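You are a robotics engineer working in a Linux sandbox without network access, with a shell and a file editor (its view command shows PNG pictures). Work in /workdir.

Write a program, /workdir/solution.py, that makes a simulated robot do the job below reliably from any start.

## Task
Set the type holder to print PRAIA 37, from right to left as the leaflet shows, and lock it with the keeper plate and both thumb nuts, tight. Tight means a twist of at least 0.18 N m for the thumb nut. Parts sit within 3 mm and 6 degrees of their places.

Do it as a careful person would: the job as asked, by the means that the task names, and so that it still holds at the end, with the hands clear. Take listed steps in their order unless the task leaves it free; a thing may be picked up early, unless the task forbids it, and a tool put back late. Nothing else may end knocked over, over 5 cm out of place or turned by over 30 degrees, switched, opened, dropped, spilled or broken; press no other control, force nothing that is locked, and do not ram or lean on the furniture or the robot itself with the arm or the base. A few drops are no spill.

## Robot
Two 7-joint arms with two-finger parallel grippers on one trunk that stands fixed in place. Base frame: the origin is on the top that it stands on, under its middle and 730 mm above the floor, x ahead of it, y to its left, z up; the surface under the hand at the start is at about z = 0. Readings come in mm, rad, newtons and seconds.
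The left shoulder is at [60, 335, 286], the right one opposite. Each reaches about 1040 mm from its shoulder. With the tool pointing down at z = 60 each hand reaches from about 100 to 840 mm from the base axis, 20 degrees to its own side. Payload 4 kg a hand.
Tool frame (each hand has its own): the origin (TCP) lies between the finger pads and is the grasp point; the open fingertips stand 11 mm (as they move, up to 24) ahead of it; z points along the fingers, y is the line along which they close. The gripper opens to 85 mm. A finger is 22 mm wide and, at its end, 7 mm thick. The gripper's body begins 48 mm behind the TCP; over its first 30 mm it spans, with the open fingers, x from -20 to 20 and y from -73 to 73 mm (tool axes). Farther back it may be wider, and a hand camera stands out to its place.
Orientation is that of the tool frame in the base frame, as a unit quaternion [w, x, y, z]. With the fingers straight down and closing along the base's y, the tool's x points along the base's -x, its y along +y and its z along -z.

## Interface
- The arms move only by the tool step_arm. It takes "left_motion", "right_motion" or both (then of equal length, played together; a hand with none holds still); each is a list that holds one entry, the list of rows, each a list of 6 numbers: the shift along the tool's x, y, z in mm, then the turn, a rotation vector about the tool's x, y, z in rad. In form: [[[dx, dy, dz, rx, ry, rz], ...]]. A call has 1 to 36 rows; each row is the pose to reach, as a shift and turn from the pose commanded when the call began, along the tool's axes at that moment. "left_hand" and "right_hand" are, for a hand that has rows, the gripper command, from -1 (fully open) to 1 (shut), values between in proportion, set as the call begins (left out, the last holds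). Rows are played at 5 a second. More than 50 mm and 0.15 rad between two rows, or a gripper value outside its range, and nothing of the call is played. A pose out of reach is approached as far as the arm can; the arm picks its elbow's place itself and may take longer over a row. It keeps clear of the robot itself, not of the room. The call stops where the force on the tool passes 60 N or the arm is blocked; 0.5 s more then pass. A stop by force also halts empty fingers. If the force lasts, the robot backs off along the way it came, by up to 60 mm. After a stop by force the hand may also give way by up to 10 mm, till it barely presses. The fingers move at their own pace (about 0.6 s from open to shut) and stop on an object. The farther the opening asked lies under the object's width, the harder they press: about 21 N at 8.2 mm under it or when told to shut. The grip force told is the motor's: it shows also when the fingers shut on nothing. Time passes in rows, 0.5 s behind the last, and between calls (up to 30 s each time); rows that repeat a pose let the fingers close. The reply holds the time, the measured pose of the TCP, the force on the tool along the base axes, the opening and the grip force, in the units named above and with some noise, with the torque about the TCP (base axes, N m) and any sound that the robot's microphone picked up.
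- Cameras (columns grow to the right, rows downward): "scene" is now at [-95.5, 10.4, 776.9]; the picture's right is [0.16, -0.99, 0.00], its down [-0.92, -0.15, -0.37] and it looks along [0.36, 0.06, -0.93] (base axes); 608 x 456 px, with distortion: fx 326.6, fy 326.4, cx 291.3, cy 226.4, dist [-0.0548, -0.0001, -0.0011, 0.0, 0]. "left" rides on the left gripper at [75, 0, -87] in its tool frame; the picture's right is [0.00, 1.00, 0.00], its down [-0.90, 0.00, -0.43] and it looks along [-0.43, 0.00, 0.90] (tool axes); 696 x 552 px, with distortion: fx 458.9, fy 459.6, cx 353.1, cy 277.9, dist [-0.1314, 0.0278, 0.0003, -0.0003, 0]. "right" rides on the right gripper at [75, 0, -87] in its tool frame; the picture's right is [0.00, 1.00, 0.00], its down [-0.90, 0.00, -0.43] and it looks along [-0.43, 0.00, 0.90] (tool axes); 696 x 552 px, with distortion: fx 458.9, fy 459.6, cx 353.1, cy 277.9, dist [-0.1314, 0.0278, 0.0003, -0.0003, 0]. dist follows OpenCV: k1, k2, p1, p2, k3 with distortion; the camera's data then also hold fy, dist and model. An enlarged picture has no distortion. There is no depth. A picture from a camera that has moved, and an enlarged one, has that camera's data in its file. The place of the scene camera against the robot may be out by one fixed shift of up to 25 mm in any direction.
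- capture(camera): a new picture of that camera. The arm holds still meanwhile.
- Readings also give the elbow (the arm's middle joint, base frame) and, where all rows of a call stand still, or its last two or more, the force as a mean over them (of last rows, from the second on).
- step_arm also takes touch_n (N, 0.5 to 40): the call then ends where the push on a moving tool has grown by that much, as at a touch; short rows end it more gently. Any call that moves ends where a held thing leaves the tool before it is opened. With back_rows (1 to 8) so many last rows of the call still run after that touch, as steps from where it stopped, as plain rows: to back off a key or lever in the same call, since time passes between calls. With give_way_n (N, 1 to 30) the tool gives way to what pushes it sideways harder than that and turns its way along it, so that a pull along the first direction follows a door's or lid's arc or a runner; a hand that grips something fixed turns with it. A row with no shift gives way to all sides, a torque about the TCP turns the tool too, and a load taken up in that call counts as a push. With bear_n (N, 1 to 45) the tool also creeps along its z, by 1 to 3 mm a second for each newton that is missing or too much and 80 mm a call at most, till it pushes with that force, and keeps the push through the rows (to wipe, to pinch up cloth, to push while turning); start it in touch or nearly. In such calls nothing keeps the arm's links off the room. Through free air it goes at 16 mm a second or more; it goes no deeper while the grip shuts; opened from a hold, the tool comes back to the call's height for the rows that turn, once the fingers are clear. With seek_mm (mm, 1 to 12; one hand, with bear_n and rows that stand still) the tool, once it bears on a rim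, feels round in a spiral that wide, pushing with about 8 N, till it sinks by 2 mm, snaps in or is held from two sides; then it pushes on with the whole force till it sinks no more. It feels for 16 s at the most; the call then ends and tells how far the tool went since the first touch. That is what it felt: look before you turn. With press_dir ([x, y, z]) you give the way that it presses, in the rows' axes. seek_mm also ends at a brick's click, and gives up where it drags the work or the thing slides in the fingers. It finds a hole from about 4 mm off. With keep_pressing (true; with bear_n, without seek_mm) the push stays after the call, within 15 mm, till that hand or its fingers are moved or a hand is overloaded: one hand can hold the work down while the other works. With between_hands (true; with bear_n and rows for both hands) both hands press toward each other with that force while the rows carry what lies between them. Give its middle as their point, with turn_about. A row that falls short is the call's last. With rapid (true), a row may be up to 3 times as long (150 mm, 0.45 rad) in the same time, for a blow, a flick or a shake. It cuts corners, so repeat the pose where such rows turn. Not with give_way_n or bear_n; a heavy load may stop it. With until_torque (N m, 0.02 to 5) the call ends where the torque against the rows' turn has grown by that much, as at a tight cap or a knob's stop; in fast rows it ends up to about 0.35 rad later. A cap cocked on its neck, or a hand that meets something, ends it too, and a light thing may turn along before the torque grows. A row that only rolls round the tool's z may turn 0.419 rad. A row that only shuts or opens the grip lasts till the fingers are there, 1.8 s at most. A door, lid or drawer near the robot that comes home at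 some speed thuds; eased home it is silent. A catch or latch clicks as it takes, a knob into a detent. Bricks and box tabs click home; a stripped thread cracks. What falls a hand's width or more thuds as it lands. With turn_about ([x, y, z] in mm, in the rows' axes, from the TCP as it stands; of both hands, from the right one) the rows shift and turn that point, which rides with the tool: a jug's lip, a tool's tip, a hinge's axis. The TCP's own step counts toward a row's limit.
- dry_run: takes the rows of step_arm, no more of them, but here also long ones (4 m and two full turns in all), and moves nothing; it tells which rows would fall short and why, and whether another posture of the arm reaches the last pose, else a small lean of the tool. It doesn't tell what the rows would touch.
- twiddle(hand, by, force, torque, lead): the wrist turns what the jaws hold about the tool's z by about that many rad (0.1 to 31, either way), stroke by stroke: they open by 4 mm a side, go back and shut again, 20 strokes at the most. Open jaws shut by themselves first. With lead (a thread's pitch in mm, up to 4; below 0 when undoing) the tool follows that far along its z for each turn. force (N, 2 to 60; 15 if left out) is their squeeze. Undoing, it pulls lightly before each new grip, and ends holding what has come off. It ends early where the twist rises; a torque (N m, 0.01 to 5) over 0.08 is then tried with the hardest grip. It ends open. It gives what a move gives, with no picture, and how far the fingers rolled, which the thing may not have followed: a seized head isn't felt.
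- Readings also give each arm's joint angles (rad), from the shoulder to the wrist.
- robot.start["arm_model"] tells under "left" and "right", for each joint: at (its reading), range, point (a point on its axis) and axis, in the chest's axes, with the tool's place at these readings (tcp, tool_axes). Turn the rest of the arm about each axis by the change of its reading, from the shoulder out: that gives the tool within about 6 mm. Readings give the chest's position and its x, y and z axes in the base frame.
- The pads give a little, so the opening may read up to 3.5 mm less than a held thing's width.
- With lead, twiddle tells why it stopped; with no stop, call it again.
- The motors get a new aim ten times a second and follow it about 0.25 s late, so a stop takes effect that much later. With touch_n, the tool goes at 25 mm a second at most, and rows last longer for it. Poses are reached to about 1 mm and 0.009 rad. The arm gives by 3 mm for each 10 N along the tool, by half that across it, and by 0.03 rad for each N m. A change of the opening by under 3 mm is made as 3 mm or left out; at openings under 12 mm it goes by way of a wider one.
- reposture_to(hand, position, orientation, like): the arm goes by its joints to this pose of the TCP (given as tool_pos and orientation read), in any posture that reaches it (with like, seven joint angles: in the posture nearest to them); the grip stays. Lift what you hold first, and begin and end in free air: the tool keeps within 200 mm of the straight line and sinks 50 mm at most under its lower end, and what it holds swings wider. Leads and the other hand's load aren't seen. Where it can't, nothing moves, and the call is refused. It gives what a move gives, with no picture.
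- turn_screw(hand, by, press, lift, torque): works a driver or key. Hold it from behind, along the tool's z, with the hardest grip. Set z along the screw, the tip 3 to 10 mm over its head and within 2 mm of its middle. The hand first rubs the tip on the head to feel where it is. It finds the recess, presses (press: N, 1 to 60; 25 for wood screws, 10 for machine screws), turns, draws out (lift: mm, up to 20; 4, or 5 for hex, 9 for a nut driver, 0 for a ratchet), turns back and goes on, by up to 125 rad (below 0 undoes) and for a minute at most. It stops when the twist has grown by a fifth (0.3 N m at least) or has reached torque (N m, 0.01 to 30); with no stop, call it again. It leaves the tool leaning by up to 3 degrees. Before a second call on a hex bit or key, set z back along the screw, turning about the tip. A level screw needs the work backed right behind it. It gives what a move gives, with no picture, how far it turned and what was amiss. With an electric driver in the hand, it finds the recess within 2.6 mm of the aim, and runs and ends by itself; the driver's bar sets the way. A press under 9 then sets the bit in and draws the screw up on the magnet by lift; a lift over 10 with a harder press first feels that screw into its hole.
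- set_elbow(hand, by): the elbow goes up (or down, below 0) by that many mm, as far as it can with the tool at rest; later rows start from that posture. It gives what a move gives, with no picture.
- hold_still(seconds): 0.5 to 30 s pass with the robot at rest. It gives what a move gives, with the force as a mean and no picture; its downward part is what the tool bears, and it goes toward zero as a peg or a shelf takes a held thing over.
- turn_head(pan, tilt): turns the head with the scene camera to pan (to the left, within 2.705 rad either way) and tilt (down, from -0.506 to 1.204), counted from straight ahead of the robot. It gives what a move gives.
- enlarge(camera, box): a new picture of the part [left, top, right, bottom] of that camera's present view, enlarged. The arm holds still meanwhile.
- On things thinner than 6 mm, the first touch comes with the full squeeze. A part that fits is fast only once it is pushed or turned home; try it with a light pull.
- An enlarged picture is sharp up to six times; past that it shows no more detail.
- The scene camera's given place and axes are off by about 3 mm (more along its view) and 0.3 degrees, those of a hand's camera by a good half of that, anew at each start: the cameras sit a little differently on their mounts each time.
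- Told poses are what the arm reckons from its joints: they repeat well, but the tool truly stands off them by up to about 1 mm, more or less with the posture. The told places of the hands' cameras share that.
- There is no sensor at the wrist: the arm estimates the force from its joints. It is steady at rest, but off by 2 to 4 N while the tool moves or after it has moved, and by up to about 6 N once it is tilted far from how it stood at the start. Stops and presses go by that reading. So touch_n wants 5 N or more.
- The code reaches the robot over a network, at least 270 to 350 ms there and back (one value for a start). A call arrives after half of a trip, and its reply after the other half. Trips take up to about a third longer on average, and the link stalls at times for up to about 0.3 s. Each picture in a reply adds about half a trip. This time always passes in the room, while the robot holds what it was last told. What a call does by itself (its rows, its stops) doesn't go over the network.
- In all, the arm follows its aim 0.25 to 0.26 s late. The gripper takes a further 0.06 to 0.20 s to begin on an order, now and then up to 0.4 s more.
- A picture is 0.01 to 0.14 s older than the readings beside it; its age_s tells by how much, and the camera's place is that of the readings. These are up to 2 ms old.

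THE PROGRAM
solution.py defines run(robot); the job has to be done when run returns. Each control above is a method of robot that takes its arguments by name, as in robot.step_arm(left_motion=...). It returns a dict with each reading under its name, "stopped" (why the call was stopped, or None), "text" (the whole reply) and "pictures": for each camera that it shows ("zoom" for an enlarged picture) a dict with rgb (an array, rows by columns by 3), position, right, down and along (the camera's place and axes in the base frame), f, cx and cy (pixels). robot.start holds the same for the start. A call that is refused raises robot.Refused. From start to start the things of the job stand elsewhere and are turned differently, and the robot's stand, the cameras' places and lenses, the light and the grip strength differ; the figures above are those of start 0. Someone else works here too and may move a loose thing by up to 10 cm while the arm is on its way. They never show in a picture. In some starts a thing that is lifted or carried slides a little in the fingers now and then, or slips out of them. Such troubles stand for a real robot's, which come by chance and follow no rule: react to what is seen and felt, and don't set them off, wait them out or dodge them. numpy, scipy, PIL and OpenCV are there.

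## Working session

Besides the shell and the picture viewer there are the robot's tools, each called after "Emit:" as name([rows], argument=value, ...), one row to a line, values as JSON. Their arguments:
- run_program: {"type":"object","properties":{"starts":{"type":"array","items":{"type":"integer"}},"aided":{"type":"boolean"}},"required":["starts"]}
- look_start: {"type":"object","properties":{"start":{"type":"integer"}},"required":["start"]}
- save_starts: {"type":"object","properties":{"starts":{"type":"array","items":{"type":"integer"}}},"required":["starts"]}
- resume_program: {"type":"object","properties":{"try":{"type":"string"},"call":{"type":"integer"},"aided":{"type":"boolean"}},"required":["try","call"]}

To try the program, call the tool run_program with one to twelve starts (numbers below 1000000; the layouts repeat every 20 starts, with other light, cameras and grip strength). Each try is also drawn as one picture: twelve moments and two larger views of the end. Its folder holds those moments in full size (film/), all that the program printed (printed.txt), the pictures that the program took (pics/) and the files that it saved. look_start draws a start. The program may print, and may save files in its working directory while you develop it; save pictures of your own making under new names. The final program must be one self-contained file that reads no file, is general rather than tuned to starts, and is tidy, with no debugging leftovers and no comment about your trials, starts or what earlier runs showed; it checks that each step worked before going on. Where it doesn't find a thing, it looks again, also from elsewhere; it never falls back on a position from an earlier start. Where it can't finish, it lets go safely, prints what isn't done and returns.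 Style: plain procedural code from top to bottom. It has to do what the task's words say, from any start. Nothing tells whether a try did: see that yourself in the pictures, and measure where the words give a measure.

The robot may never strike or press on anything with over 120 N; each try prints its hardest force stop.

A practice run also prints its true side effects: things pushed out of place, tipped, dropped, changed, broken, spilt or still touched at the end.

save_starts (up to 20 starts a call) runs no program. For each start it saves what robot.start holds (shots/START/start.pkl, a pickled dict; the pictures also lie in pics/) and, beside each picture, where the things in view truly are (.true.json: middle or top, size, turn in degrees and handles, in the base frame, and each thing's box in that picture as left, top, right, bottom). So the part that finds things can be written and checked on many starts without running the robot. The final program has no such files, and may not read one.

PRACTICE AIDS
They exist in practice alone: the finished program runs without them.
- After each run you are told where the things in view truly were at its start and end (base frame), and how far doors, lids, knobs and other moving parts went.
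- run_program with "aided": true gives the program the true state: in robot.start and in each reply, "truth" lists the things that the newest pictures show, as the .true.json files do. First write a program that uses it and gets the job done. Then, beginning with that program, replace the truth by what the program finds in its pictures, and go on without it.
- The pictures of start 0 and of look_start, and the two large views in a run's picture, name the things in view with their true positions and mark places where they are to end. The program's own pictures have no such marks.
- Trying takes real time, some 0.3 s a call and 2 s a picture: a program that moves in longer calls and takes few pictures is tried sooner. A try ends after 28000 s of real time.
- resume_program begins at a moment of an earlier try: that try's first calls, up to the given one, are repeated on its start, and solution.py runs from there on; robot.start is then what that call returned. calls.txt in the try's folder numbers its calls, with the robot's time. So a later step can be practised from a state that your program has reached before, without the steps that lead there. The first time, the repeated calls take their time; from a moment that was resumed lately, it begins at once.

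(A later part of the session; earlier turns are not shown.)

```bash
cd /workdir; cat dev/src/7_job.py
```

```text
# ---------------------------------------------------------------------------------------------
# Setting the parts
# ---------------------------------------------------------------------------------------------

@cache
def list_steps():
    """The parts in the leaflet's order, each with the grips that take it to its place in the holder."""
    steps = []
    for text, left, right in POCKETS:
        for k, name in enumerate(text):
            right -= WIDTHS[name]
            place = frame(right + WIDTHS[name] / 2, 0, POCKET_FLOOR)
            steps.append({"name": name, "place": place, "grips": setting_grips(name, place, beside=k > 0),
                          "slack": right - left})
    seats = [frame(x, 0, HOLDER_TOP + PLATE_TOP) for x in (STUD_X, -STUD_X)]
    for name, place in zip(("plate", "nut", "nut"), [frame(z=HOLDER_TOP), *seats]):
        steps.append({"name": name, "place": place, "grips": setting_grips(name, place)})
    return steps


def all_covers(w, plan, pic, but):
    """The boxes of the parts in the holder and of the one in the fingers."""
    thing = plan["thing"]
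    return set_covers(w, but) + [(pic["tool"] @ thing["in_hand"], (np.array(low) - 2, np.array(high) + 2))
                                 for low, high in boxes_of(thing["name"])]


def bring_over(w, plan, lookout, hover):
    """Carry the part to hover over the holder, measuring the holder on the way and then the part.

    Gives the holder's pose, or None if the part was lost or the holder isn't where it was.
    """
    hand, thing, mark = plan["hand"], plan["thing"], landmark(w)
    to_holder = inv(mark["pose"]) @ w["holder"]["pose"]
    if not (holding(w, plan) and travel(w, hand, w["holder"]["pose"] @ lookout @ inv(thing["in_hand"]))):
        return None
    pic = capture(w, hand)
    seen = measure(pic, mark["name"], mark["pose"], 15, STANDING, SMALL_TURNS, all_covers(w, plan, pic, mark))
    if seen is None:
        w["mapped"] = False
        return None
    shift_holder(w, seen @ to_holder)
    if not (move(w, hand, [seen @ to_holder @ hover @ inv(thing["in_hand"])], 20) and holding(w, plan)):
        return None
    pic = capture(w, hand)
    if not check_hold(w, plan, pic):
        return None
    closer, share = best_fit(pic, mark["name"], seen, JUST_SEEN, 1.0, all_covers(w, plan, pic, mark))
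    log(f"   holder share {share:.2f} {show(closer)}")  #DBG
    return between(seen, closer, 0.5 if share > 0.6 else 0) @ to_holder


def guide(w, plan, holder, places, pace, **options):
    """Move the held part through poses given in the holder's frame."""
    hold = inv(plan["thing"]["in_hand"])
    done = move(w, plan["hand"], [holder @ place @ hold for place in places], pace, **options)  #DBG
    log(f"      part at {show(reached(w, plan, holder))} for {show(places[-1])}")  #DBG
    return done  #DBG
    return move(w, plan["hand"], [holder @ place @ hold for place in places], pace, **options)


def reached(w, plan, holder):
    """Where the held part is in the holder's frame, by the arm's reading."""
    return inv(holder) @ tool_pose(w, plan["hand"]) @ plan["thing"]["in_hand"]


def ease_down(w, plan, holder, target, wiggles, press=0.0):
    """Lower the held part to the target, and so far beyond as to feel it seat; wiggle it if it is caught."""
    for size in (0.8, 1.4, 2.2, None):
        guide(w, plan, holder, [frame(z=-press) @ target], 1.5, free=False, touch_n=7)
        height = (reached(w, plan, holder) - target)[2, 3]
        if height < 1.5 or size is None or not holding(w, plan):
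            break
        pressed = frame(z=max(height - 2, 0)) @ target
        guide(w, plan, holder, [pressed @ frame(*size * np.array(v)) for v in wiggles] + [pressed], 0.8, free=False)
    return holding(w, plan) and abs(height) < 1.5


def camera_side(plan):
    """Toward which end of the holder the hand camera stands when the part is set."""
    return np.sign((plan["place"] @ plan["hold"])[0, 0])


def verify(w, plan, holder):
    """Look whether the part that was let go sits in its place."""
    thing = plan["thing"]
    thing["pose"] = holder @ plan["place"]
    pose = look_at(w, plan["hand"], thing, 5, SMALL_TURNS)
    thing["pose"] = w["holder"]["pose"] @ plan["place"]
    return in_place(pose, holder @ plan["place"])


def set_slug(w, plan, slack):
    """Lower a slug into the pocket, which has that much room to spare, and slide it up to the right."""
    place = plan["place"]
    aside = frame(x=-6) @ place
    lookout = frame(x=30 * camera_side(plan) - place[0, 3], z=42) @ place
    holder = bring_over(w, plan, lookout, frame(z=32) @ aside)
    if holder is None:
        return False
    rim = HOLDER_TOP - POCKET_FLOOR
    entry = frame(x=-min(slack / 2, 2.0)) @ place
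    way_down = [frame(z=29) @ aside, frame(z=rim + 3) @ aside, frame(z=rim + 2) @ entry]
    if not (guide(w, plan, holder, way_down, 5, touch_n=8)
            and ease_down(w, plan, holder, frame(z=0.3) @ entry, [(0, 1), (-0.5, -1), (0.5, 0)])):
        return False
    if slack > 4:
        guide(w, plan, holder, [frame(x=0.5, z=0.2) @ place], 1.0, free=False)
    let_go(w, plan, "set")
    return verify(w, plan, holder)


def set_plate(w, plan):
    place = plan["place"]
    holder = bring_over(w, plan, frame(30 * camera_side(plan), -50, 42) @ place, frame(z=32) @ place)
    wiggles = [(0, 1), (1, 0), (0, -1), (-1, 0), (0, 0, 0, 0.012), (0, 0, 0, -0.012)]
    if not (holder is not None
            and guide(w, plan, holder, [frame(z=STUD_TOP - HOLDER_TOP + 2.5) @ place], 3, touch_n=8)
            and ease_down(w, plan, holder, place, wiggles)):
        return False
    let_go(w, plan, "set")
    return verify(w, plan, holder)


def nut_height(w, hand, seat, guess):
    """How high a nut on its stud stands over its seat, or None if it isn't seen there."""
    pic = enlarge(w, capture(w, hand), apply(seat, (guess + 12) * UP), 24)
    fits = [fit_edges(pic, "nut", seat @ frame(z=height, yaw=turn), ON_STUD, 1.5)
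            for height in {guess, 1, 3, 5} for turn in (-0.21, 0, 0.21)]
    pose, share = max(fits, key=lambda fit: fit[1])
    log(f"   nut {show(inv(seat) @ pose)} share {share:.2f}")  #DBG
    return (pose - seat)[2, 3] if share > 0.6 and apart(pose, seat) < 2 else None


def spin(w, plan, turn, twist):
    """Turn the nut between the fingers; gives how far it should have sunk and whether it resisted."""
    hand, now = plan["hand"], w["now"]
    if not command(w, "twiddle", hand=hand, by=float(turn), force=20, torque=twist, lead=float(np.sign(turn) * PITCH)):
        return 0.0, False
    w["aim"][hand] = tool_pose(w, hand)
    log_move(w, hand, [w["aim"][hand]], {"twiddle": turn, "t": twist, "r": now.get("fingers rolled", 0)}, now)  #DBG
    sunk, resisted = now.pop("fingers rolled", 0) / (2 * np.pi) * PITCH, "torque asked for" in str(now["stopped"])
    if now[hand + "_opening"] < plan["opening"] - 3:
        set_jaws(w, hand, plan["opening"])
    return sunk, resisted


def tighten(w, plan, seat, height):
    """Run a nut down its thread from a height; true once it sits on the plate and has taken the full twist."""
    hand, twist = plan["hand"], FIRM_TWIST
    for _ in range(10):
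        turn = max(height, 0) / PITCH * 2 * np.pi + 3
        last = turn < 19
        sunk, resisted = spin(w, plan, turn, twist) if last else spin(w, plan, 15, RUNNING_TWIST)
        if last and not resisted and height < 0.8:
            twist = LEAST_TWIST
        guess = max(height - sunk, 0)
        if resisted and guess > 3:
            spin(w, plan, -8, FIRM_TWIST)
        height = nut_height(w, hand, seat, guess)
        if height is None:
            rise(w, hand, 30)
            height = nut_height(w, hand, seat, guess)
        if height is None:
            return False
        if last and resisted and height < 1.2:
            return True
        nut = frame(*seat[:3, 3] + height * UP, yaw_of(w["aim"][hand] @ inv(plan["hold"])))
        move(w, hand, [nut @ plan["hold"]], 4)
    return False


def set_nut(w, plan):
    place = plan["place"]
    back = frame(*-25 * (place @ plan["hold"])[:2, 0], 30)
    holder = bring_over(w, plan, back @ place, frame(z=24) @ place)
    if not (holder is not None
            and guide(w, plan, holder, [frame(z=STUD_TOP + 2.5 - place[2, 3]) @ place], 3, touch_n=8)
            and ease_down(w, plan, holder, frame(z=THREAD) @ place, [(0, 1), (1, 0), (0, -1), (-1, 0)], 3)):
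        return False
    tight = tighten(w, plan, holder @ place, THREAD)
    let_go(w, plan, "set")
    plan["thing"]["pose"] = w["holder"]["pose"] @ place
    return tight


def finish_nut(w, thing, step):
    """Take hold again of a nut that was found on its stud, and tighten it."""
    seat = frame(*thing["pose"][:2, 3], HOLDER_TOP + PLATE_TOP)
    plans = [{**choice, "hand": hand, "thing": thing, "end": seat @ choice["hold"]}
             for hand, choice in product(sorted(w["calibrated"]), step["grips"])]
    plan = min(plans, key=lambda plan: setting_cost(w, plan))
    hand, height = plan["hand"], max((thing["pose"] - seat)[2, 3], 0)
    thing["in_hand"] = inv(plan["hold"])
    w["failures"].append((hand, plan["end"], 2))
    if travel(w, hand, frame(z=height + 45) @ plan["end"], plan["opening"]):
        tight = move(w, hand, [frame(z=height) @ plan["end"]], 5, touch_n=8) and tighten(w, plan, seat, height)
        let_go(w, plan, "set" if tight else "on stud")
    w["mapped"] = False


def set_part(w, plan, step):
    if step["name"] == "plate":
        return set_plate(w, plan)
    if step["name"] == "nut":
        return set_nut(w, plan)
    return set_slug(w, plan, step["slack"])


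def carry_out(w, plan, step):
    """Pick a part up and set it, or put it down where the plan says."""
    if not pick(w, plan):
        return
    sabotage(w, plan)  #DBG
    if plan["place"] is None:
        put_down(w, plan)
    elif not set_part(w, plan, step):
        w["failures"].append((plan["hand"], plan["end"], 0.5))
        put_down(w, plan)


def check_line(w):
    """Look whether the slugs that were set still stand in their places; any other has to be set anew."""
    slugs = [step for step in list_steps() if step["name"] in GLYPHS and part_at(w, step)]
    for step in not_in_place(w, slugs):
        part_at(w, step)["state"], w["mapped"] = "loose", False
    w["checked"] = True


def advance(w, step):
    """Do the next thing that brings a step's part nearer to its place; false if no way is found."""
    on_stud = [thing for thing in w["things"] if thing["state"] == "on stud" and step["name"] == "nut"]
    plan = None if on_stud else choose_plan(w, step)
    if on_stud:
        finish_nut(w, on_stud[0], step)
    elif plan is None:
        return False
    elif plan["hand"] not in w["calibrated"]:
        w["mapped"] = calibrate(w, plan["hand"])
    elif plan["place"] is not None and step["name"] != "nut" and not w["checked"]:
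        check_line(w)
    else:
        carry_out(w, plan, step)
    return True


def is_due(w, step):
    return next(iter(steps_left(w)), None) is step


def install(w, step):
    """Work on a step, looking again and trying again where something goes amiss; true once another is due."""
    fruitless = 0
    if step["name"] == "plate":
        w["checked"] = False
    for _ in range(ATTEMPTS):
        checkpoint(w)  #DBG
        if not w["mapped"]:
            w["mapped"] = take_stock(w, max(fruitless - 1, 0))
        if is_due(w, step) and not (w["mapped"] and advance(w, step)):
            fruitless, w["mapped"] = fruitless + 1, False
        if not is_due(w, step) or fruitless > len(HEAD_POSES):
            break
    return not is_due(w, step)


def run(robot):
    w = {"robot": robot, "now": dict(robot.start), "holder": {"name": "holder", "pose": frame(), "state": "set"},
         "things": [], "clutter": np.empty((0, 3)), "failures": [], "doubted": [], "traces": [],
         "mapped": False, "checked": False, "working": set(SIDES), "calibrated": set(),
         "mounts": {hand: [] for hand in SIDES}, "correction": {camera: np.eye(4) for camera in ("scene", *SIDES)}}
    w["aim"] = {hand: tool_pose(w, hand) for hand in SIDES}
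    w = restore(w)  #DBG
    for _ in range(ATTEMPTS):
        if not (steps_left(w) and install(w, steps_left(w)[0])):
            break
    for hand in SIDES:
        park(w, hand)
    if steps_left(w):
        print("Not done. Still to be set:", ", ".join(step["name"] for step in steps_left(w)))
    summary(w)  #DBG
```

```bash
cd /workdir; cat dev/src/1_parts.py dev/src/2_vision.py
```

```text
"""Set the type holder to PRAIA 37 and lock it with the keeper plate and both thumb nuts.

The head camera maps the table. The hand cameras, calibrated on the holder, measure each part
before it is gripped, again in the fingers and once more in its place.
Lengths are in mm and angles in rad; poses are 4 x 4 matrices in the base frame.
"""
from collections import Counter
from functools import cache, lru_cache
from itertools import chain, islice, product

import cv2
import numpy as np
from numpy.linalg import inv, norm
from scipy.optimize import least_squares
from scipy.spatial import cKDTree
from scipy.spatial.transform import Rotation

# ---------------------------------------------------------------------------------------------
# The parts. Each has its origin under its middle. The holder's x runs to the right as seen from
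# its front and its y toward the handle; a slug's y points to the top of its mirrored glyph.
# ---------------------------------------------------------------------------------------------

POCKETS = (("PRAIA", -20.95, 60.65), ("37", -60.65, -29.45))  # text, left end, right end
HOLDER_X, HOLDER_Y, HOLDER_TOP = 105.0, 34.0, 22.0
POCKET_Y, POCKET_FLOOR = 13.35, 14.0
STUD_X, STUD_TOP, THREAD, PITCH = 84.0, 46.0, 6.0, 1.0
PLATE_X, PLATE_Y, PLATE_TOP = 99.0, 21.0, 8.0
WINDOW_X, WINDOW_Y = 61.4, 10.55
NUT_RADIUS, NUT_LOBE, NUT_BORE, NUT_TOP = 13.4, 0.6, 3.35, 16.0
COLLAR_RADIUS, COLLAR_TOP = 8.6, 4.0
FOOT_Y, FOOT_TOP, BODY_Y, FACE_TOP, GLYPH_TOP = 13.0, 7.9, 10.0, 24.4, 25.6
BEVEL_WIDTH, BEVEL_HEIGHT, STROKE = 0.8, 1.2, 2.62
WIDTHS = {"P": 15.0, "R": 16.5, "A": 18.0, "I": 12.0, "3": 15.8, "7": 14.2, "4": 17.0, "L": 13.5}
GLYPHS = {
    "P": [[(4.9, -7.25), (4.9, 7.25), (-1.96, 7.25), (-4.9, 5.36), (-4.9, 1.16), (-1.96, -0.73),
           (4.9, -0.73)]],
    "R": [[(5.65, -7.25), (5.65, 7.25), (-1.7, 7.25), (-4.75, 5.36), (-4.75, 1.74), (-1.7, 0),
           (5.65, 0)], [(0, 0), (-5.65, -7.25)]],
    "A": [[(-6.4, -7.25), (0, 7.25), (6.4, -7.25)], [(-4.4, -2.9), (4.4, -2.9)]],
    "I": [[(-3.4, 7.25), (3.4, 7.25)], [(0, 7.25), (0, -7.25)], [(-3.4, -7.25), (3.4, -7.25)]],
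    "3": [[(5.3, 5.5), (2.65, 7.25), (-2.12, 7.25), (-4.77, 5.22), (-4.77, 2.32), (-2.12, 0.44),
           (1.6, 0.44)],
          [(-2.12, 0.44), (-5.3, -1.74), (-5.3, -5.22), (-2.33, -7.25), (2.65, -7.25), (5.3, -5.5)]],
    "7": [[(4.5, 7.25), (-4.5, 7.25), (1.8, -7.25)]],
    "4": [[(-2.9, -7.25), (-2.9, 7.25), (5.9, -2.9), (-5.9, -2.9)]],
    "L": [[(4.15, 7.25), (4.15, -7.25), (-4.15, -7.25)]],
}
LEAFLET_SLOPE = 1.4  # the leaflets stand behind the work and lean back
FIRM_TWIST, LEAST_TWIST = 0.28, 0.21  # N m; the job asks for at least 0.18
RUNNING_TWIST = 0.08  # N m; a nut that takes more than this before it is down sits askew

# ---------------------------------------------------------------------------------------------
# The robot
# ---------------------------------------------------------------------------------------------

SIDES = {"left": 1, "right": -1}
SHOULDER = np.array([60.0, 330.0, 286.0])
UPPER_ARM, FOREARM, TOOL_LENGTH = 421.0, 314.0, 310.0
WRIST_REACH = (252.0, 715.0)  # from the shoulder
ROLL_OFFSET, ROLL_LIMIT, WRIST_BEND = 0.5, 2.7, 1.85
PARKED_JOINTS = [-1.5, 0.2, 0.0, 1.8, 0.0, 1.1, 0.0]  # of either arm, with its elbow up
LOWEST_ELBOW = 450.0
LEANING = 0.3  # a tool that leans by more than this changes the arm's posture
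HEAD_POSES = ((0.0, 1.1), (0.15, 1.2), (-0.15, 1.0))  # pan, tilt
PART_BERTH, CLUTTER_BERTH = 18.0, 45.0  # how far a travelling hand keeps from them
BEHIND_TRUNK = np.array([135.0, 0.0, 0.0])  # the head camera can't see all of the table here
GLARE = 249  # brighter pixels have no colour to go by
POINT_SPACING, ATTEMPTS = 2.0, 32
UP = np.array([0.0, 0.0, 1.0])
ANY = np.zeros(3)
DOWN = np.diag([1.0, -1.0, -1.0, 1.0])


# ---------------------------------------------------------------------------------------------
# Geometry
# ---------------------------------------------------------------------------------------------

def rigid(position, rotvec):
    pose = np.eye(4)
    pose[:3, :3] = cv2.Rodrigues(np.array(rotvec, float))[0]
    pose[:3, 3] = position
    return pose


def frame(x=0.0, y=0.0, z=0.0, yaw=0.0):
    return rigid((x, y, z), (0, 0, yaw))


def rotvec_of(pose):
    return Rotation.from_matrix(pose[:3, :3]).as_rotvec()


def yaw_of(pose):
    return np.arctan2(pose[1, 0], pose[0, 0])


def tilt_of(pose):
    return np.arccos(np.clip(pose[2, 2], -1, 1))


def lean_of(tool):
    return np.pi - tilt_of(tool)


def wrap(angle, period=2 * np.pi):
    return (angle + period / 2) % period - period / 2


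def apply(pose, points):
    return np.asarray(points, float) @ pose[:3, :3].T + pose[:3, 3]


def apart(a, b):
    return norm(a[:2, 3] - b[:2, 3])


def fill(boxes, step):
    """Points that fill the boxes, each given by its low and high corner."""
    grids = [np.meshgrid(*(np.linspace(a, b, int(np.ceil(abs(b - a) / step)) + 1)
                           for a, b in zip(low, high))) for low, high in boxes]
    return np.vstack([np.stack(grid, -1).reshape(-1, 3) for grid in grids])


def boxes_of(name):
    """Boxes that enclose a part."""
    if name == "holder":
        return [((-HOLDER_X, -HOLDER_Y, 0), (HOLDER_X, HOLDER_Y, HOLDER_TOP)),
                ((-9, HOLDER_Y, 0), (9, 125, 21)),
                *(((x - 3, -3, HOLDER_TOP), (x + 3, 3, STUD_TOP)) for x in (-STUD_X, STUD_X))]
    if name == "plate":
        return [((-PLATE_X, -PLATE_Y, 0), (PLATE_X, PLATE_Y, PLATE_TOP))]
    if name == "nut":
        return [*(((-x, -y, COLLAR_TOP), (x, y, NUT_TOP)) for x, y in ((13.4, 5), (10.5, 10.5), (5, 13.4))),
                ((-COLLAR_RADIUS, -COLLAR_RADIUS, 0), (COLLAR_RADIUS, COLLAR_RADIUS, COLLAR_TOP))]
    x = WIDTHS[name] / 2
    return [((-x, -BODY_Y, 0), (x, BODY_Y, GLYPH_TOP)), ((-x, -FOOT_Y, 0), (x, FOOT_Y, FOOT_TOP))]


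@cache
def points_of(name):
    return fill(boxes_of(name), POINT_SPACING)


def middle_of(name):
    return frame(z=boxes_of(name)[0][1][2] / 2)


def stances(name):
    """The ways in which a part rests on the table: upright, on a side or an end, upside down."""
    if name == "plate":
        return [frame()]
    end = np.pi / 2 + (np.arctan2(FOOT_Y - BODY_Y, FACE_TOP - FOOT_TOP) if name in GLYPHS else 0)
    turns = (ANY, (0, np.pi / 2, 0), (0, -np.pi / 2, 0), (end, 0, 0), (-end, 0, 0), (0, np.pi, 0))
    return [rigid(-apply(rigid(ANY, turn), points_of(name))[:, 2].min() * UP, turn) for turn in turns]


def stands_on_table(pose):
    return tilt_of(pose) < 0.2 and pose[2, 3] < 4


def twins(name):
    """The turns after which a part looks the same."""
    count = {"I": 2, "plate": 2, "nut": 10}.get(name, 1)
    return [frame(yaw=2 * np.pi * k / count) for k in range(count)]


def nearest_twin(name, pose, other):
    return max((pose @ twin for twin in twins(name)), key=lambda twin: twin[:3, 0] @ other[:3, 0])


def fingertip(opening):
    """How far the fingertips stand ahead of the TCP."""
    return np.sqrt(57.15 ** 2 - (opening / 2 - 5) ** 2) - 32.5


def finger_boxes(opening):
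    """Boxes in the tool frame that enclose the fingers, from the tips to the knuckles."""
    y, tip = opening / 2, fingertip(opening)
    boxes = [((-11, y, tip - 14), (11, y + 8, tip)), ((-12, y, tip - 36), (12, y + 15, tip - 14)),
             ((-18, y, tip - 56), (18, y + 30, tip - 36))]
    return boxes + [((a[0], -b[1], a[2]), (b[0], -a[1], b[2])) for a, b in boxes]


@cache
def finger_points(opening):
    boxes = finger_boxes(opening)
    return np.vstack([fill(boxes[::3], 4.0), fill(boxes, 8.0)])


@cache
def wrist_points():
    """Points in the tool frame over the gripper's body, the camera and the wrist."""
    return fill([((-20, -66, -78), (20, 66, -40)), ((-38, -42, -145), (38, 42, -78)),
                 ((55, -22, -115), (98, 22, -78)), ((-46, -46, -330), (46, 46, -145)),
                 ((46, -48, -190), (80, 48, -140))], 25.0)


# ---------------------------------------------------------------------------------------------
# Edge models. A row holds a point on an edge, the edge's direction, the normals of two faces that
# must be turned to the camera, and whether the picture is known to get brighter past the first.
# ---------------------------------------------------------------------------------------------

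def edge(a, b, face, other=ANY, contrast=0, count=10, trim=0.08):
    along = np.linspace(trim, 1 - trim, count)[:, None]
    rest = np.r_[(b - a) / norm(b - a), face, other, contrast]
    return np.c_[a + (b - a) * along, np.tile(rest, (count, 1))]


def ring(centre, radius, contrast, count, lobe=0.0):
    t = np.arange(count) * 2 * np.pi / count + np.array([[0], [1e-4]])
    r = radius + lobe * np.cos(10 * t)
    here, ahead = np.stack([r * np.cos(t), r * np.sin(t), 0 * t], -1) + centre
    tangent = (ahead - here) / norm(ahead - here, axis=1)[:, None]
    return np.c_[here, tangent, np.tile(np.r_[UP, ANY, contrast], (count, 1))]


def sides(x0, x1, y, z):
    """Start, end and outward normal of each side of a level rectangle."""
    corners = np.array([[x0, -y, z], [x1, -y, z], [x1, y, z], [x0, y, z]], float)
    return [(a, b, np.cross(b - a, UP) / norm(b - a))
            for a, b in zip(corners, np.roll(corners, -1, 0))]


def strokes(name):
    return [(np.r_[a, 0.0], np.r_[b, 0.0]) for line in GLYPHS[name] for a, b in zip(line, line[1:])]


def glyph_distance(name, points):
    """How far points lie outside the glyph, seen from above."""
    flat = points * [1, 1, 0]
    nearest = [a + np.clip((flat - a) @ (b - a) / norm(b - a) ** 2, 0, 1)[:, None] * (b - a)
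               for a, b in strokes(name)]
    return norm(flat - nearest, axis=2).min(0) - STROKE / 2


@cache
def glyph_edges(name):
    """The glyph's far edges; its near walls and their mirror images in the brass are too vague."""
    rows = []
    for a, b in strokes(name) + [stroke[::-1] for stroke in strokes(name)]:
        out = np.cross(b - a, UP) / norm(b - a)
        offset = out * STROKE / 2 + UP * GLYPH_TOP
        rows.append(edge(a + offset, b + offset, UP, 0.1 * UP - out, 1, int(1.3 * norm(b - a)) + 2))
    rows = np.vstack(rows)
    return rows[glyph_distance(name, rows[:, :3] + 0.5 * np.cross(rows[:, 3:6], UP)) > 0.49]


@cache
def edges_of(name):
    if name == "holder":
        rows = [edge(a, b, UP, count=int(norm(b - a) / 4), trim=6 / norm(b - a))
                for a, b, _ in sides(-HOLDER_X, HOLDER_X, HOLDER_Y, HOLDER_TOP)]
        rows += [edge(a, b, UP, -out, 1, 16) for _, left, right in POCKETS
                 for a, b, out in sides(left, right, POCKET_Y, HOLDER_TOP)]
        rows += [ring((x, 0, STUD_TOP), 2.0, 0, 14) for x in (-STUD_X, STUD_X)]
    elif name == "plate":
        rows = [edge(a, b, UP, count=int(norm(b - a) / 5) + 12, trim=6 / norm(b - a))
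                for a, b, _ in sides(-PLATE_X, PLATE_X, PLATE_Y, PLATE_TOP)]
        rows += [edge(a, b, UP, count=24) for a, b, _ in sides(-WINDOW_X, WINDOW_X, WINDOW_Y, PLATE_TOP)]
        rows += [ring((x, 0, PLATE_TOP), 3.42, 1, 20) for x in (-STUD_X, STUD_X)]
    elif name == "nut":
        rows = [ring((0, 0, NUT_TOP), NUT_BORE, 1, 40), ring((0, 0, NUT_TOP), NUT_RADIUS, 0, 120, NUT_LOBE)]
    else:
        x, shoulder = WIDTHS[name] / 2, FACE_TOP - BEVEL_HEIGHT
        rows = [glyph_edges(name)]
        rows += [edge(a, b, UP, out + 0.2 * UP) for a, b, out
                 in sides(BEVEL_WIDTH - x, x - BEVEL_WIDTH, BODY_Y - BEVEL_WIDTH, FACE_TOP)]
        for a, b, out in sides(-x, x, BODY_Y, shoulder):
            drop = UP * (shoulder - FOOT_TOP)
            rows += [edge(a, b, UP, out + 0.3 * UP), edge(a - drop, a, out, count=8),
                     edge(b - drop, b, out, np.cross(out, UP), count=8)]
        for a, b, out in sides(-x, x, FOOT_Y, 0):
            rows.append(edge(a + UP * BEVEL_HEIGHT, b + UP * BEVEL_HEIGHT, out, count=16))
            if abs(out[1]) > 0.5:
                rows.append(edge(a + UP * FOOT_TOP, b + UP * FOOT_TOP, UP))
    return np.vstack(rows)


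# ---------------------------------------------------------------------------------------------
# Pictures
# ---------------------------------------------------------------------------------------------

def picture(w, camera, raw):
    """A picture with its camera's corrected pose and, for a hand camera, the tool's pose."""
    axes = np.c_[raw["right"], raw["down"], raw["along"]]
    told = rigid(raw["position"], rotvec_of(axes))
    pic = {"camera": camera, "told": told, "pose": told @ w["correction"][camera],
           "rgb": cv2.GaussianBlur(np.asarray(raw["rgb"], np.float32), (0, 0), 0.8),
           "f": np.array([raw["f"], raw.get("fy", raw["f"])]), "c": np.array([raw["cx"], raw["cy"]]),
           "dist": raw.get("dist", np.zeros(5)), "covers": []}
    if camera in SIDES:
        w["mounts"][camera].append(inv(tool_pose(w, camera)) @ told)
        mount = np.mean(w["mounts"][camera], 0)
        pic["tool"] = told @ inv(rigid(mount[:3, 3], rotvec_of(mount)))
        boxes = finger_boxes(w["now"][camera + "_opening"]) + [((-20, -75, -140), (20, 75, -32))]
        pic["covers"] = [(pic["tool"], box) for box in boxes]
    return pic


def capture(w, camera):
    return picture(w, camera, w["robot"].capture(camera=camera)["pictures"][camera])


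def enlarge(w, pic, point, radius):
    """An enlarged picture of what lies within radius of a point, from where pic was taken."""
    size = np.array(pic["rgb"].shape[1::-1])
    half = np.clip(radius * pic["f"][0] / norm(point - pic["pose"][:3, 3]) / size[1], 0.08, 0.45) * size
    middle = np.clip(project(pic, [point])[0], half, size - half)
    box = [int(v) for v in np.r_[middle - half, middle + half]]
    try:
        return picture(w, pic["camera"], w["robot"].enlarge(camera=pic["camera"], box=box)["pictures"]["zoom"])
    except w["robot"].Refused:
        log("   REFUSED enlarge", box)  #DBG
        return pic


def project(pic, points):
    local = apply(inv(pic["pose"]), points)
    x, y = np.clip(local[:, :2] / np.maximum(local[:, 2:], 1.0), -1.5, 1.5).T
    k1, k2, p1, p2, k3 = pic["dist"]
    r2 = x * x + y * y
    gain = 1 + r2 * (k1 + r2 * (k2 + r2 * k3))
    return np.c_[x * gain + 2 * p1 * x * y + p2 * (r2 + 2 * x * x),
                 y * gain + 2 * p2 * x * y + p1 * (r2 + 2 * y * y)] * pic["f"] + pic["c"]


def in_view(pic, points, margin=4):
    pixels = project(pic, points)
    return ((pixels > margin) & (pixels < np.array(pic["rgb"].shape[1::-1]) - margin)).all(1)


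def sample(image, pixels):
    return cv2.remap(image, pixels.astype(np.float32), None, cv2.INTER_LINEAR,
                     borderMode=cv2.BORDER_REPLICATE)


def disc(radius):
    return cv2.getStructuringElement(cv2.MORPH_ELLIPSE, (2 * radius + 1,) * 2)


def plane_grid(half_x, half_y, cell):
    x, y = np.meshgrid(*(np.arange(-int(h / cell), int(h / cell) + 1) * cell for h in (half_x, half_y)))
    return np.stack([x, y, 0 * x], -1)


def rectify(pic, plane, half, cell):
    """The picture laid out on the xy plane of a pose: columns along its x, rows along its y."""
    grid = plane_grid(half, half, cell)
    blur = 0.4 * cell * pic["f"][0] / norm(plane[:3, 3] - pic["pose"][:3, 3])
    pixels = project(pic, apply(plane, grid.reshape(-1, 3))).reshape(*grid.shape[:2], 2)
    return sample(cv2.GaussianBlur(pic["rgb"], (0, 0), blur), pixels)


def tones(rgb):
    """Brightness, pinkness and yellowness, on a log scale so that the light only shifts them."""
    r, g, b = np.moveaxis(np.log(rgb + 8), -1, 0)
    return np.stack([(r + g) / 2, (r + b) / 2 - g, (r + g) / 2 - b], -1)


def against_table(pic, rgb):
    """Tones relative to those of the table, which is the greenest of the large bright areas in view."""
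    values = tones(pic["rgb"][::4, ::4]).reshape(-1, 3)
    values = values[values[:, 0] > np.percentile(values[:, 0], 80) - 0.6]
    table = np.median(values[values[:, 1] < np.percentile(values[:, 1], 12) + 0.04], 0)
    return np.moveaxis(tones(rgb) - table, -1, 0)


def regions(mask, smallest):
    """The connected parts of a mask that have at least so many cells, largest first."""
    _, labels, stats, _ = cv2.connectedComponentsWithStats(mask.astype(np.uint8))
    return [labels == k for k in 1 + np.argsort(-stats[1:, 4]) if stats[k, 4] >= smallest]


def bare_table(pic):
    """Where wide stretches of a picture have the table's colour."""
    bright, pink, yellow = against_table(pic, pic["rgb"])
    alike = (-0.095 < pink) & (pink < np.interp(bright, (-0.2, 0.1), (0.055, 0.038))) & (abs(yellow) < 0.25)
    alike &= (bright > -0.7) & (pic["rgb"][..., 1] < GLARE)
    wide = regions(cv2.morphologyEx(alike.astype(np.uint8), cv2.MORPH_OPEN, disc(3)), 1500)
    return alike & (cv2.dilate(np.any([alike & False, *wide], 0).astype(np.uint8), disc(3)) > 0)


def brass(pic):
    bright, pink, yellow = against_table(pic, pic["rgb"])
    return (yellow > np.interp(bright, (0.1, 0.4), (0.3, -0.03))) & (pink < np.interp(bright, (0, 0.2), (0.06, 0.035)))


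# ---------------------------------------------------------------------------------------------
# Finding a part: a template search in the plane of its top, then a fit of its edges
# ---------------------------------------------------------------------------------------------

def search_plan(name):
    """Height of the plane that is searched, its cell size and the turns that are tried."""
    height, cell, period, step = {"holder": (HOLDER_TOP - 2, 2.5, 360, 3), "plate": (PLATE_TOP, 2.0, 180, 2),
                                  "nut": (NUT_TOP, 0.5, 36, 4)}.get(name, (FACE_TOP + 0.6, 0.4, 360, 5))
    return height, cell, np.radians(np.arange(-period / 2, period / 2, step))


@lru_cache(64)
def template(name, slant=(0, 0)):
    """A part's top in the searched plane. A nut's dark wall shows beside it as the view slants."""
    half = {"holder": (115, 130), "plate": (107, 29), "nut": (17, 17)}.get(name) or (WIDTHS[name] / 2, 9.7)
    grid = plane_grid(*half, search_plan(name)[1])
    x, y = np.abs(grid[..., 0]), grid[..., 1]
    if name == "holder":
        handle = (x < 9) & (y > 50) & (y < 125)
        layers = [(x < HOLDER_X) & (abs(y) < HOLDER_Y) | handle, 2.0 * handle]
    elif name == "plate":
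        solid = (x < PLATE_X) & (abs(y) < PLATE_Y) & ((x > WINDOW_X) | (abs(y) > WINDOW_Y))
        layers = [solid & (np.hypot(x - STUD_X, y) > 3.4)]
    elif name == "nut":
        cuts = [grid[..., 0] + 1j * y - depth * complex(*slant) for depth in np.linspace(0, NUT_TOP - COLLAR_TOP, 5)]
        outside = np.abs(cuts) > NUT_RADIUS + NUT_LOBE * np.cos(10 * np.angle(cuts))
        layers = [outside.all(0) + 1.5 * (np.hypot(x, y) > NUT_BORE)]
    else:
        layers = [np.clip(glyph_distance(name, grid.reshape(-1, 3)).reshape(x.shape) * 2.5 + 0.2, 0, 1)]
    return cv2.GaussianBlur(np.dstack(layers).astype(np.float32), (0, 0), 0.7)


def layers_for(name, pic, view):
    """What in a rectified view is compared with the part's template."""
    if name not in ("holder", "plate"):
        return np.log(view[..., 0] + 20)
    bright, pink, yellow = against_table(pic, view)
    foreign = np.clip((pink - 0.03) / 0.06, 0, 1)
    if name == "holder":
        return np.dstack([foreign, 2 * np.clip((pink + yellow / 2 - 0.3) / 0.22, 0, 1)])
    return foreign * np.clip((bright + 0.45) / 0.3, 0, 1) * np.clip((0.2 - yellow) / 0.15, 0, 1)


def search(pic, names, guess, radius, turns=None):
    """The best template match near the guess for each name, as (score, name, pose), best first."""
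    height, cell, all_turns = search_plan(names[0])
    margin = int(radius / cell)
    half = radius * 1.42 + max(norm(template(name).shape[:2]) for name in names) * cell / 2 + 2 * cell
    view = layers_for(names[0], pic, rectify(pic, guess @ frame(z=height), half, cell))
    view = (view + np.random.default_rng(0).normal(0, 0.02, view.shape)).astype(np.float32)
    mid = view.shape[0] // 2
    best = {name: (-1.0, name, guess) for name in names}
    for turn in all_turns if turns is None else turns:
        turned = cv2.warpAffine(view, cv2.getRotationMatrix2D((mid, mid), np.degrees(turn), 1), view.shape[:2])
        eye = apply(inv(guess @ frame(z=height, yaw=turn)), pic["pose"][:3, 3])
        for name in names:
            wanted = template(name, tuple(eye[:2] / eye[2])) if name == "nut" else template(name)
            rows, cols = np.array(wanted.shape[:2]) // 2 + margin
            window = turned[mid - rows:mid + rows + 1, mid - cols:mid + cols + 1]
            _, score, _, at = cv2.minMaxLoc(cv2.matchTemplate(window, wanted, cv2.TM_CCOEFF_NORMED))
            if score > best[name][0]:
                best[name] = score, name, guess @ frame(yaw=turn) @ frame(*(np.array(at) - margin) * cell)
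    return sorted(best.values(), key=lambda found: -found[0])


def behind(points, eye, box, grow):
    """Which points a box hides from the eye."""
    rays = eye - points + 1e-9
    a, b = (np.array(box[0]) - grow - points) / rays, (np.array(box[1]) + grow - points) / rays
    return np.maximum(np.minimum(a, b).max(1), 0) < np.minimum(np.maximum(a, b).min(1), 1)


def visible_edges(pic, name, rows, pose, covers):
    eye = apply(inv(pose), pic["pose"][:3, 3])
    rays = (eye - rows[:, :3]) / norm(eye - rows[:, :3], axis=1)[:, None]
    keep = ((rays * rows[:, 6:9]).sum(1) > 0.03) & ((rays * rows[:, 9:12]).sum(1) >= 0)
    keep &= in_view(pic, apply(pose, rows[:, :3]))
    if name in GLYPHS:
        low, high = boxes_of(name)[0]
        keep &= ~behind(rows[:, :3], eye, (low, (*high[:2], FACE_TOP - BEVEL_HEIGHT)), -0.1)
    for place, box in pic["covers"] + list(covers):
        local = inv(place) @ pose
        keep &= ~behind(apply(local, rows[:, :3]), apply(local, eye), box, 0.3)
    return rows[keep]


def edge_offsets(pic, pixels, normals, contrast, reach):
    """How far along its normal the strongest edge lies from each pixel, and how strong it is."""
    steps = np.arange(-np.ceil(reach) - 1, np.ceil(reach) + 1.1, 0.5)
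    lines = pixels[:, None] + normals[:, None] * steps[:, None]
    profile = sum(sample(pic["rgb"], lines + normals[:, None, ::-1] * [s, -s]) for s in (-1.5, 0, 1.5)) / 3
    slope = profile[:, 2:] - profile[:, :-2]
    size = np.where(contrast[:, None], 1.5 * np.maximum(slope[..., 0], 0), norm(slope, axis=2))
    before, here, after, steps = size[:, :-2], size[:, 1:-1], size[:, 2:], steps[2:-2]
    peaks = np.where((here >= before) & (here > after), here, 0)
    at = np.arange(len(pixels)), np.argmax(np.sqrt(peaks) * np.exp(-0.5 * (steps / reach) ** 2), 1)
    fraction = (before[at] - after[at]) / (before[at] - 2 * here[at] + after[at] - 1e-6)
    return steps[at[1]] + 0.25 * np.clip(fraction, -1, 1), peaks[at]


def fit_edges(pic, name, guess, spread, reach, covers=()):
    """Fit a part's edges to a picture; gives the pose and the share of the edges that was found.

    spread is how far the guess may be out in x, y, z and about them; reach how far edges are sought.
    """
    pivot = guess @ frame(z=search_plan(name)[0])

    def moved(change):
        return pivot @ rigid(change[:3], change[3:]) @ inv(pivot) @ guess

    scale = pic["f"][0] / norm(pivot[:3, 3] - pic["pose"][:3, 3])
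    prior, change = np.diag(1 / np.square(spread)), np.zeros(6)
    for turn, pixel_reach in enumerate(np.geomspace(max(reach * scale, 2.5), 2.0, 12)):
        pose = moved(change)
        rows = glyph_edges(name) if name in GLYPHS and turn < 5 else edges_of(name)
        rows = visible_edges(pic, name, rows, pose, covers)
        if len(rows) < 25:
            return guess, 0.0
        pixels = project(pic, apply(pose, rows[:, :3]))
        tangents = project(pic, apply(pose, rows[:, :3] + 0.01 * rows[:, 3:6])) - pixels
        normals = tangents[:, ::-1] * [-1, 1] / (norm(tangents, axis=1)[:, None] + 1e-12)
        offsets, strength = edge_offsets(pic, pixels, normals, rows[:, 12], pixel_reach)
        weights = np.minimum(strength / 10, 1) ** 2 / (1 + (offsets / (0.45 * pixel_reach)) ** 2) ** 2
        weights *= (2 / pixel_reach) ** 3
        slopes = np.array([((project(pic, apply(moved(change + step), rows[:, :3])) - pixels) * normals).sum(1)
                           for step in 1e-5 * np.eye(6)]) / 1e-5
        change += np.linalg.solve((slopes * weights) @ slopes.T + prior,
                                  slopes @ (weights * offsets) - prior @ change)
    lengthwise = (abs(rows[:, 3]) > 0.7).astype(int)
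    rarity = 1 / (np.bincount(lengthwise)[lengthwise] + 15)
    return moved(change), np.average((abs(offsets) < 0.8) & (strength > 3), weights=rarity)


def best_fit(pic, name, guess, spread, reach, covers=()):
    """Fit the edges, and again from a little to each side in case the fit was caught by a shadow."""
    best = fit_edges(pic, name, guess, spread, reach, covers)
    for shift in ((1, 0), (-1, 0), (0, 1), (0, -1)):
        if 0.3 < best[1] < 0.93:
            other = fit_edges(pic, name, best[0] @ frame(*shift), spread, 1.0, covers)
            best = other if other[1] > best[1] + 0.03 else best
    return best


def measure(pic, name, guess, radius, spread, turns=None, covers=()):
    """The pose of a part that lies within radius of the guess, or None where it isn't there."""
    rivals = tuple(GLYPHS) if name in GLYPHS and turns is None else (name,)
    _, found, match = search(pic, rivals, guess, radius, turns)[0]
    wide = 2 * search_plan(name)[1]
    seeds = [(guess, 1.5), (guess, wide), (match, wide)]
    if found != name:
        seeds.append((guess @ frame(yaw=np.pi), 1.5))
    fits = [best_fit(pic, name, seed, spread, reach, covers) for seed, reach in seeds]
    pose, share = max(fits, key=lambda fit: fit[1])
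    log(f"   measure {name}: {found} score {_:.2f} share {share:.2f} {show(pose)} from guess {show(inv(guess) @ pose)}")  #DBG
    enough = 0.85 if found != name else 0.75 if name == "plate" else 0.6
    return nearest_twin(name, pose, guess) if share > enough else None
```

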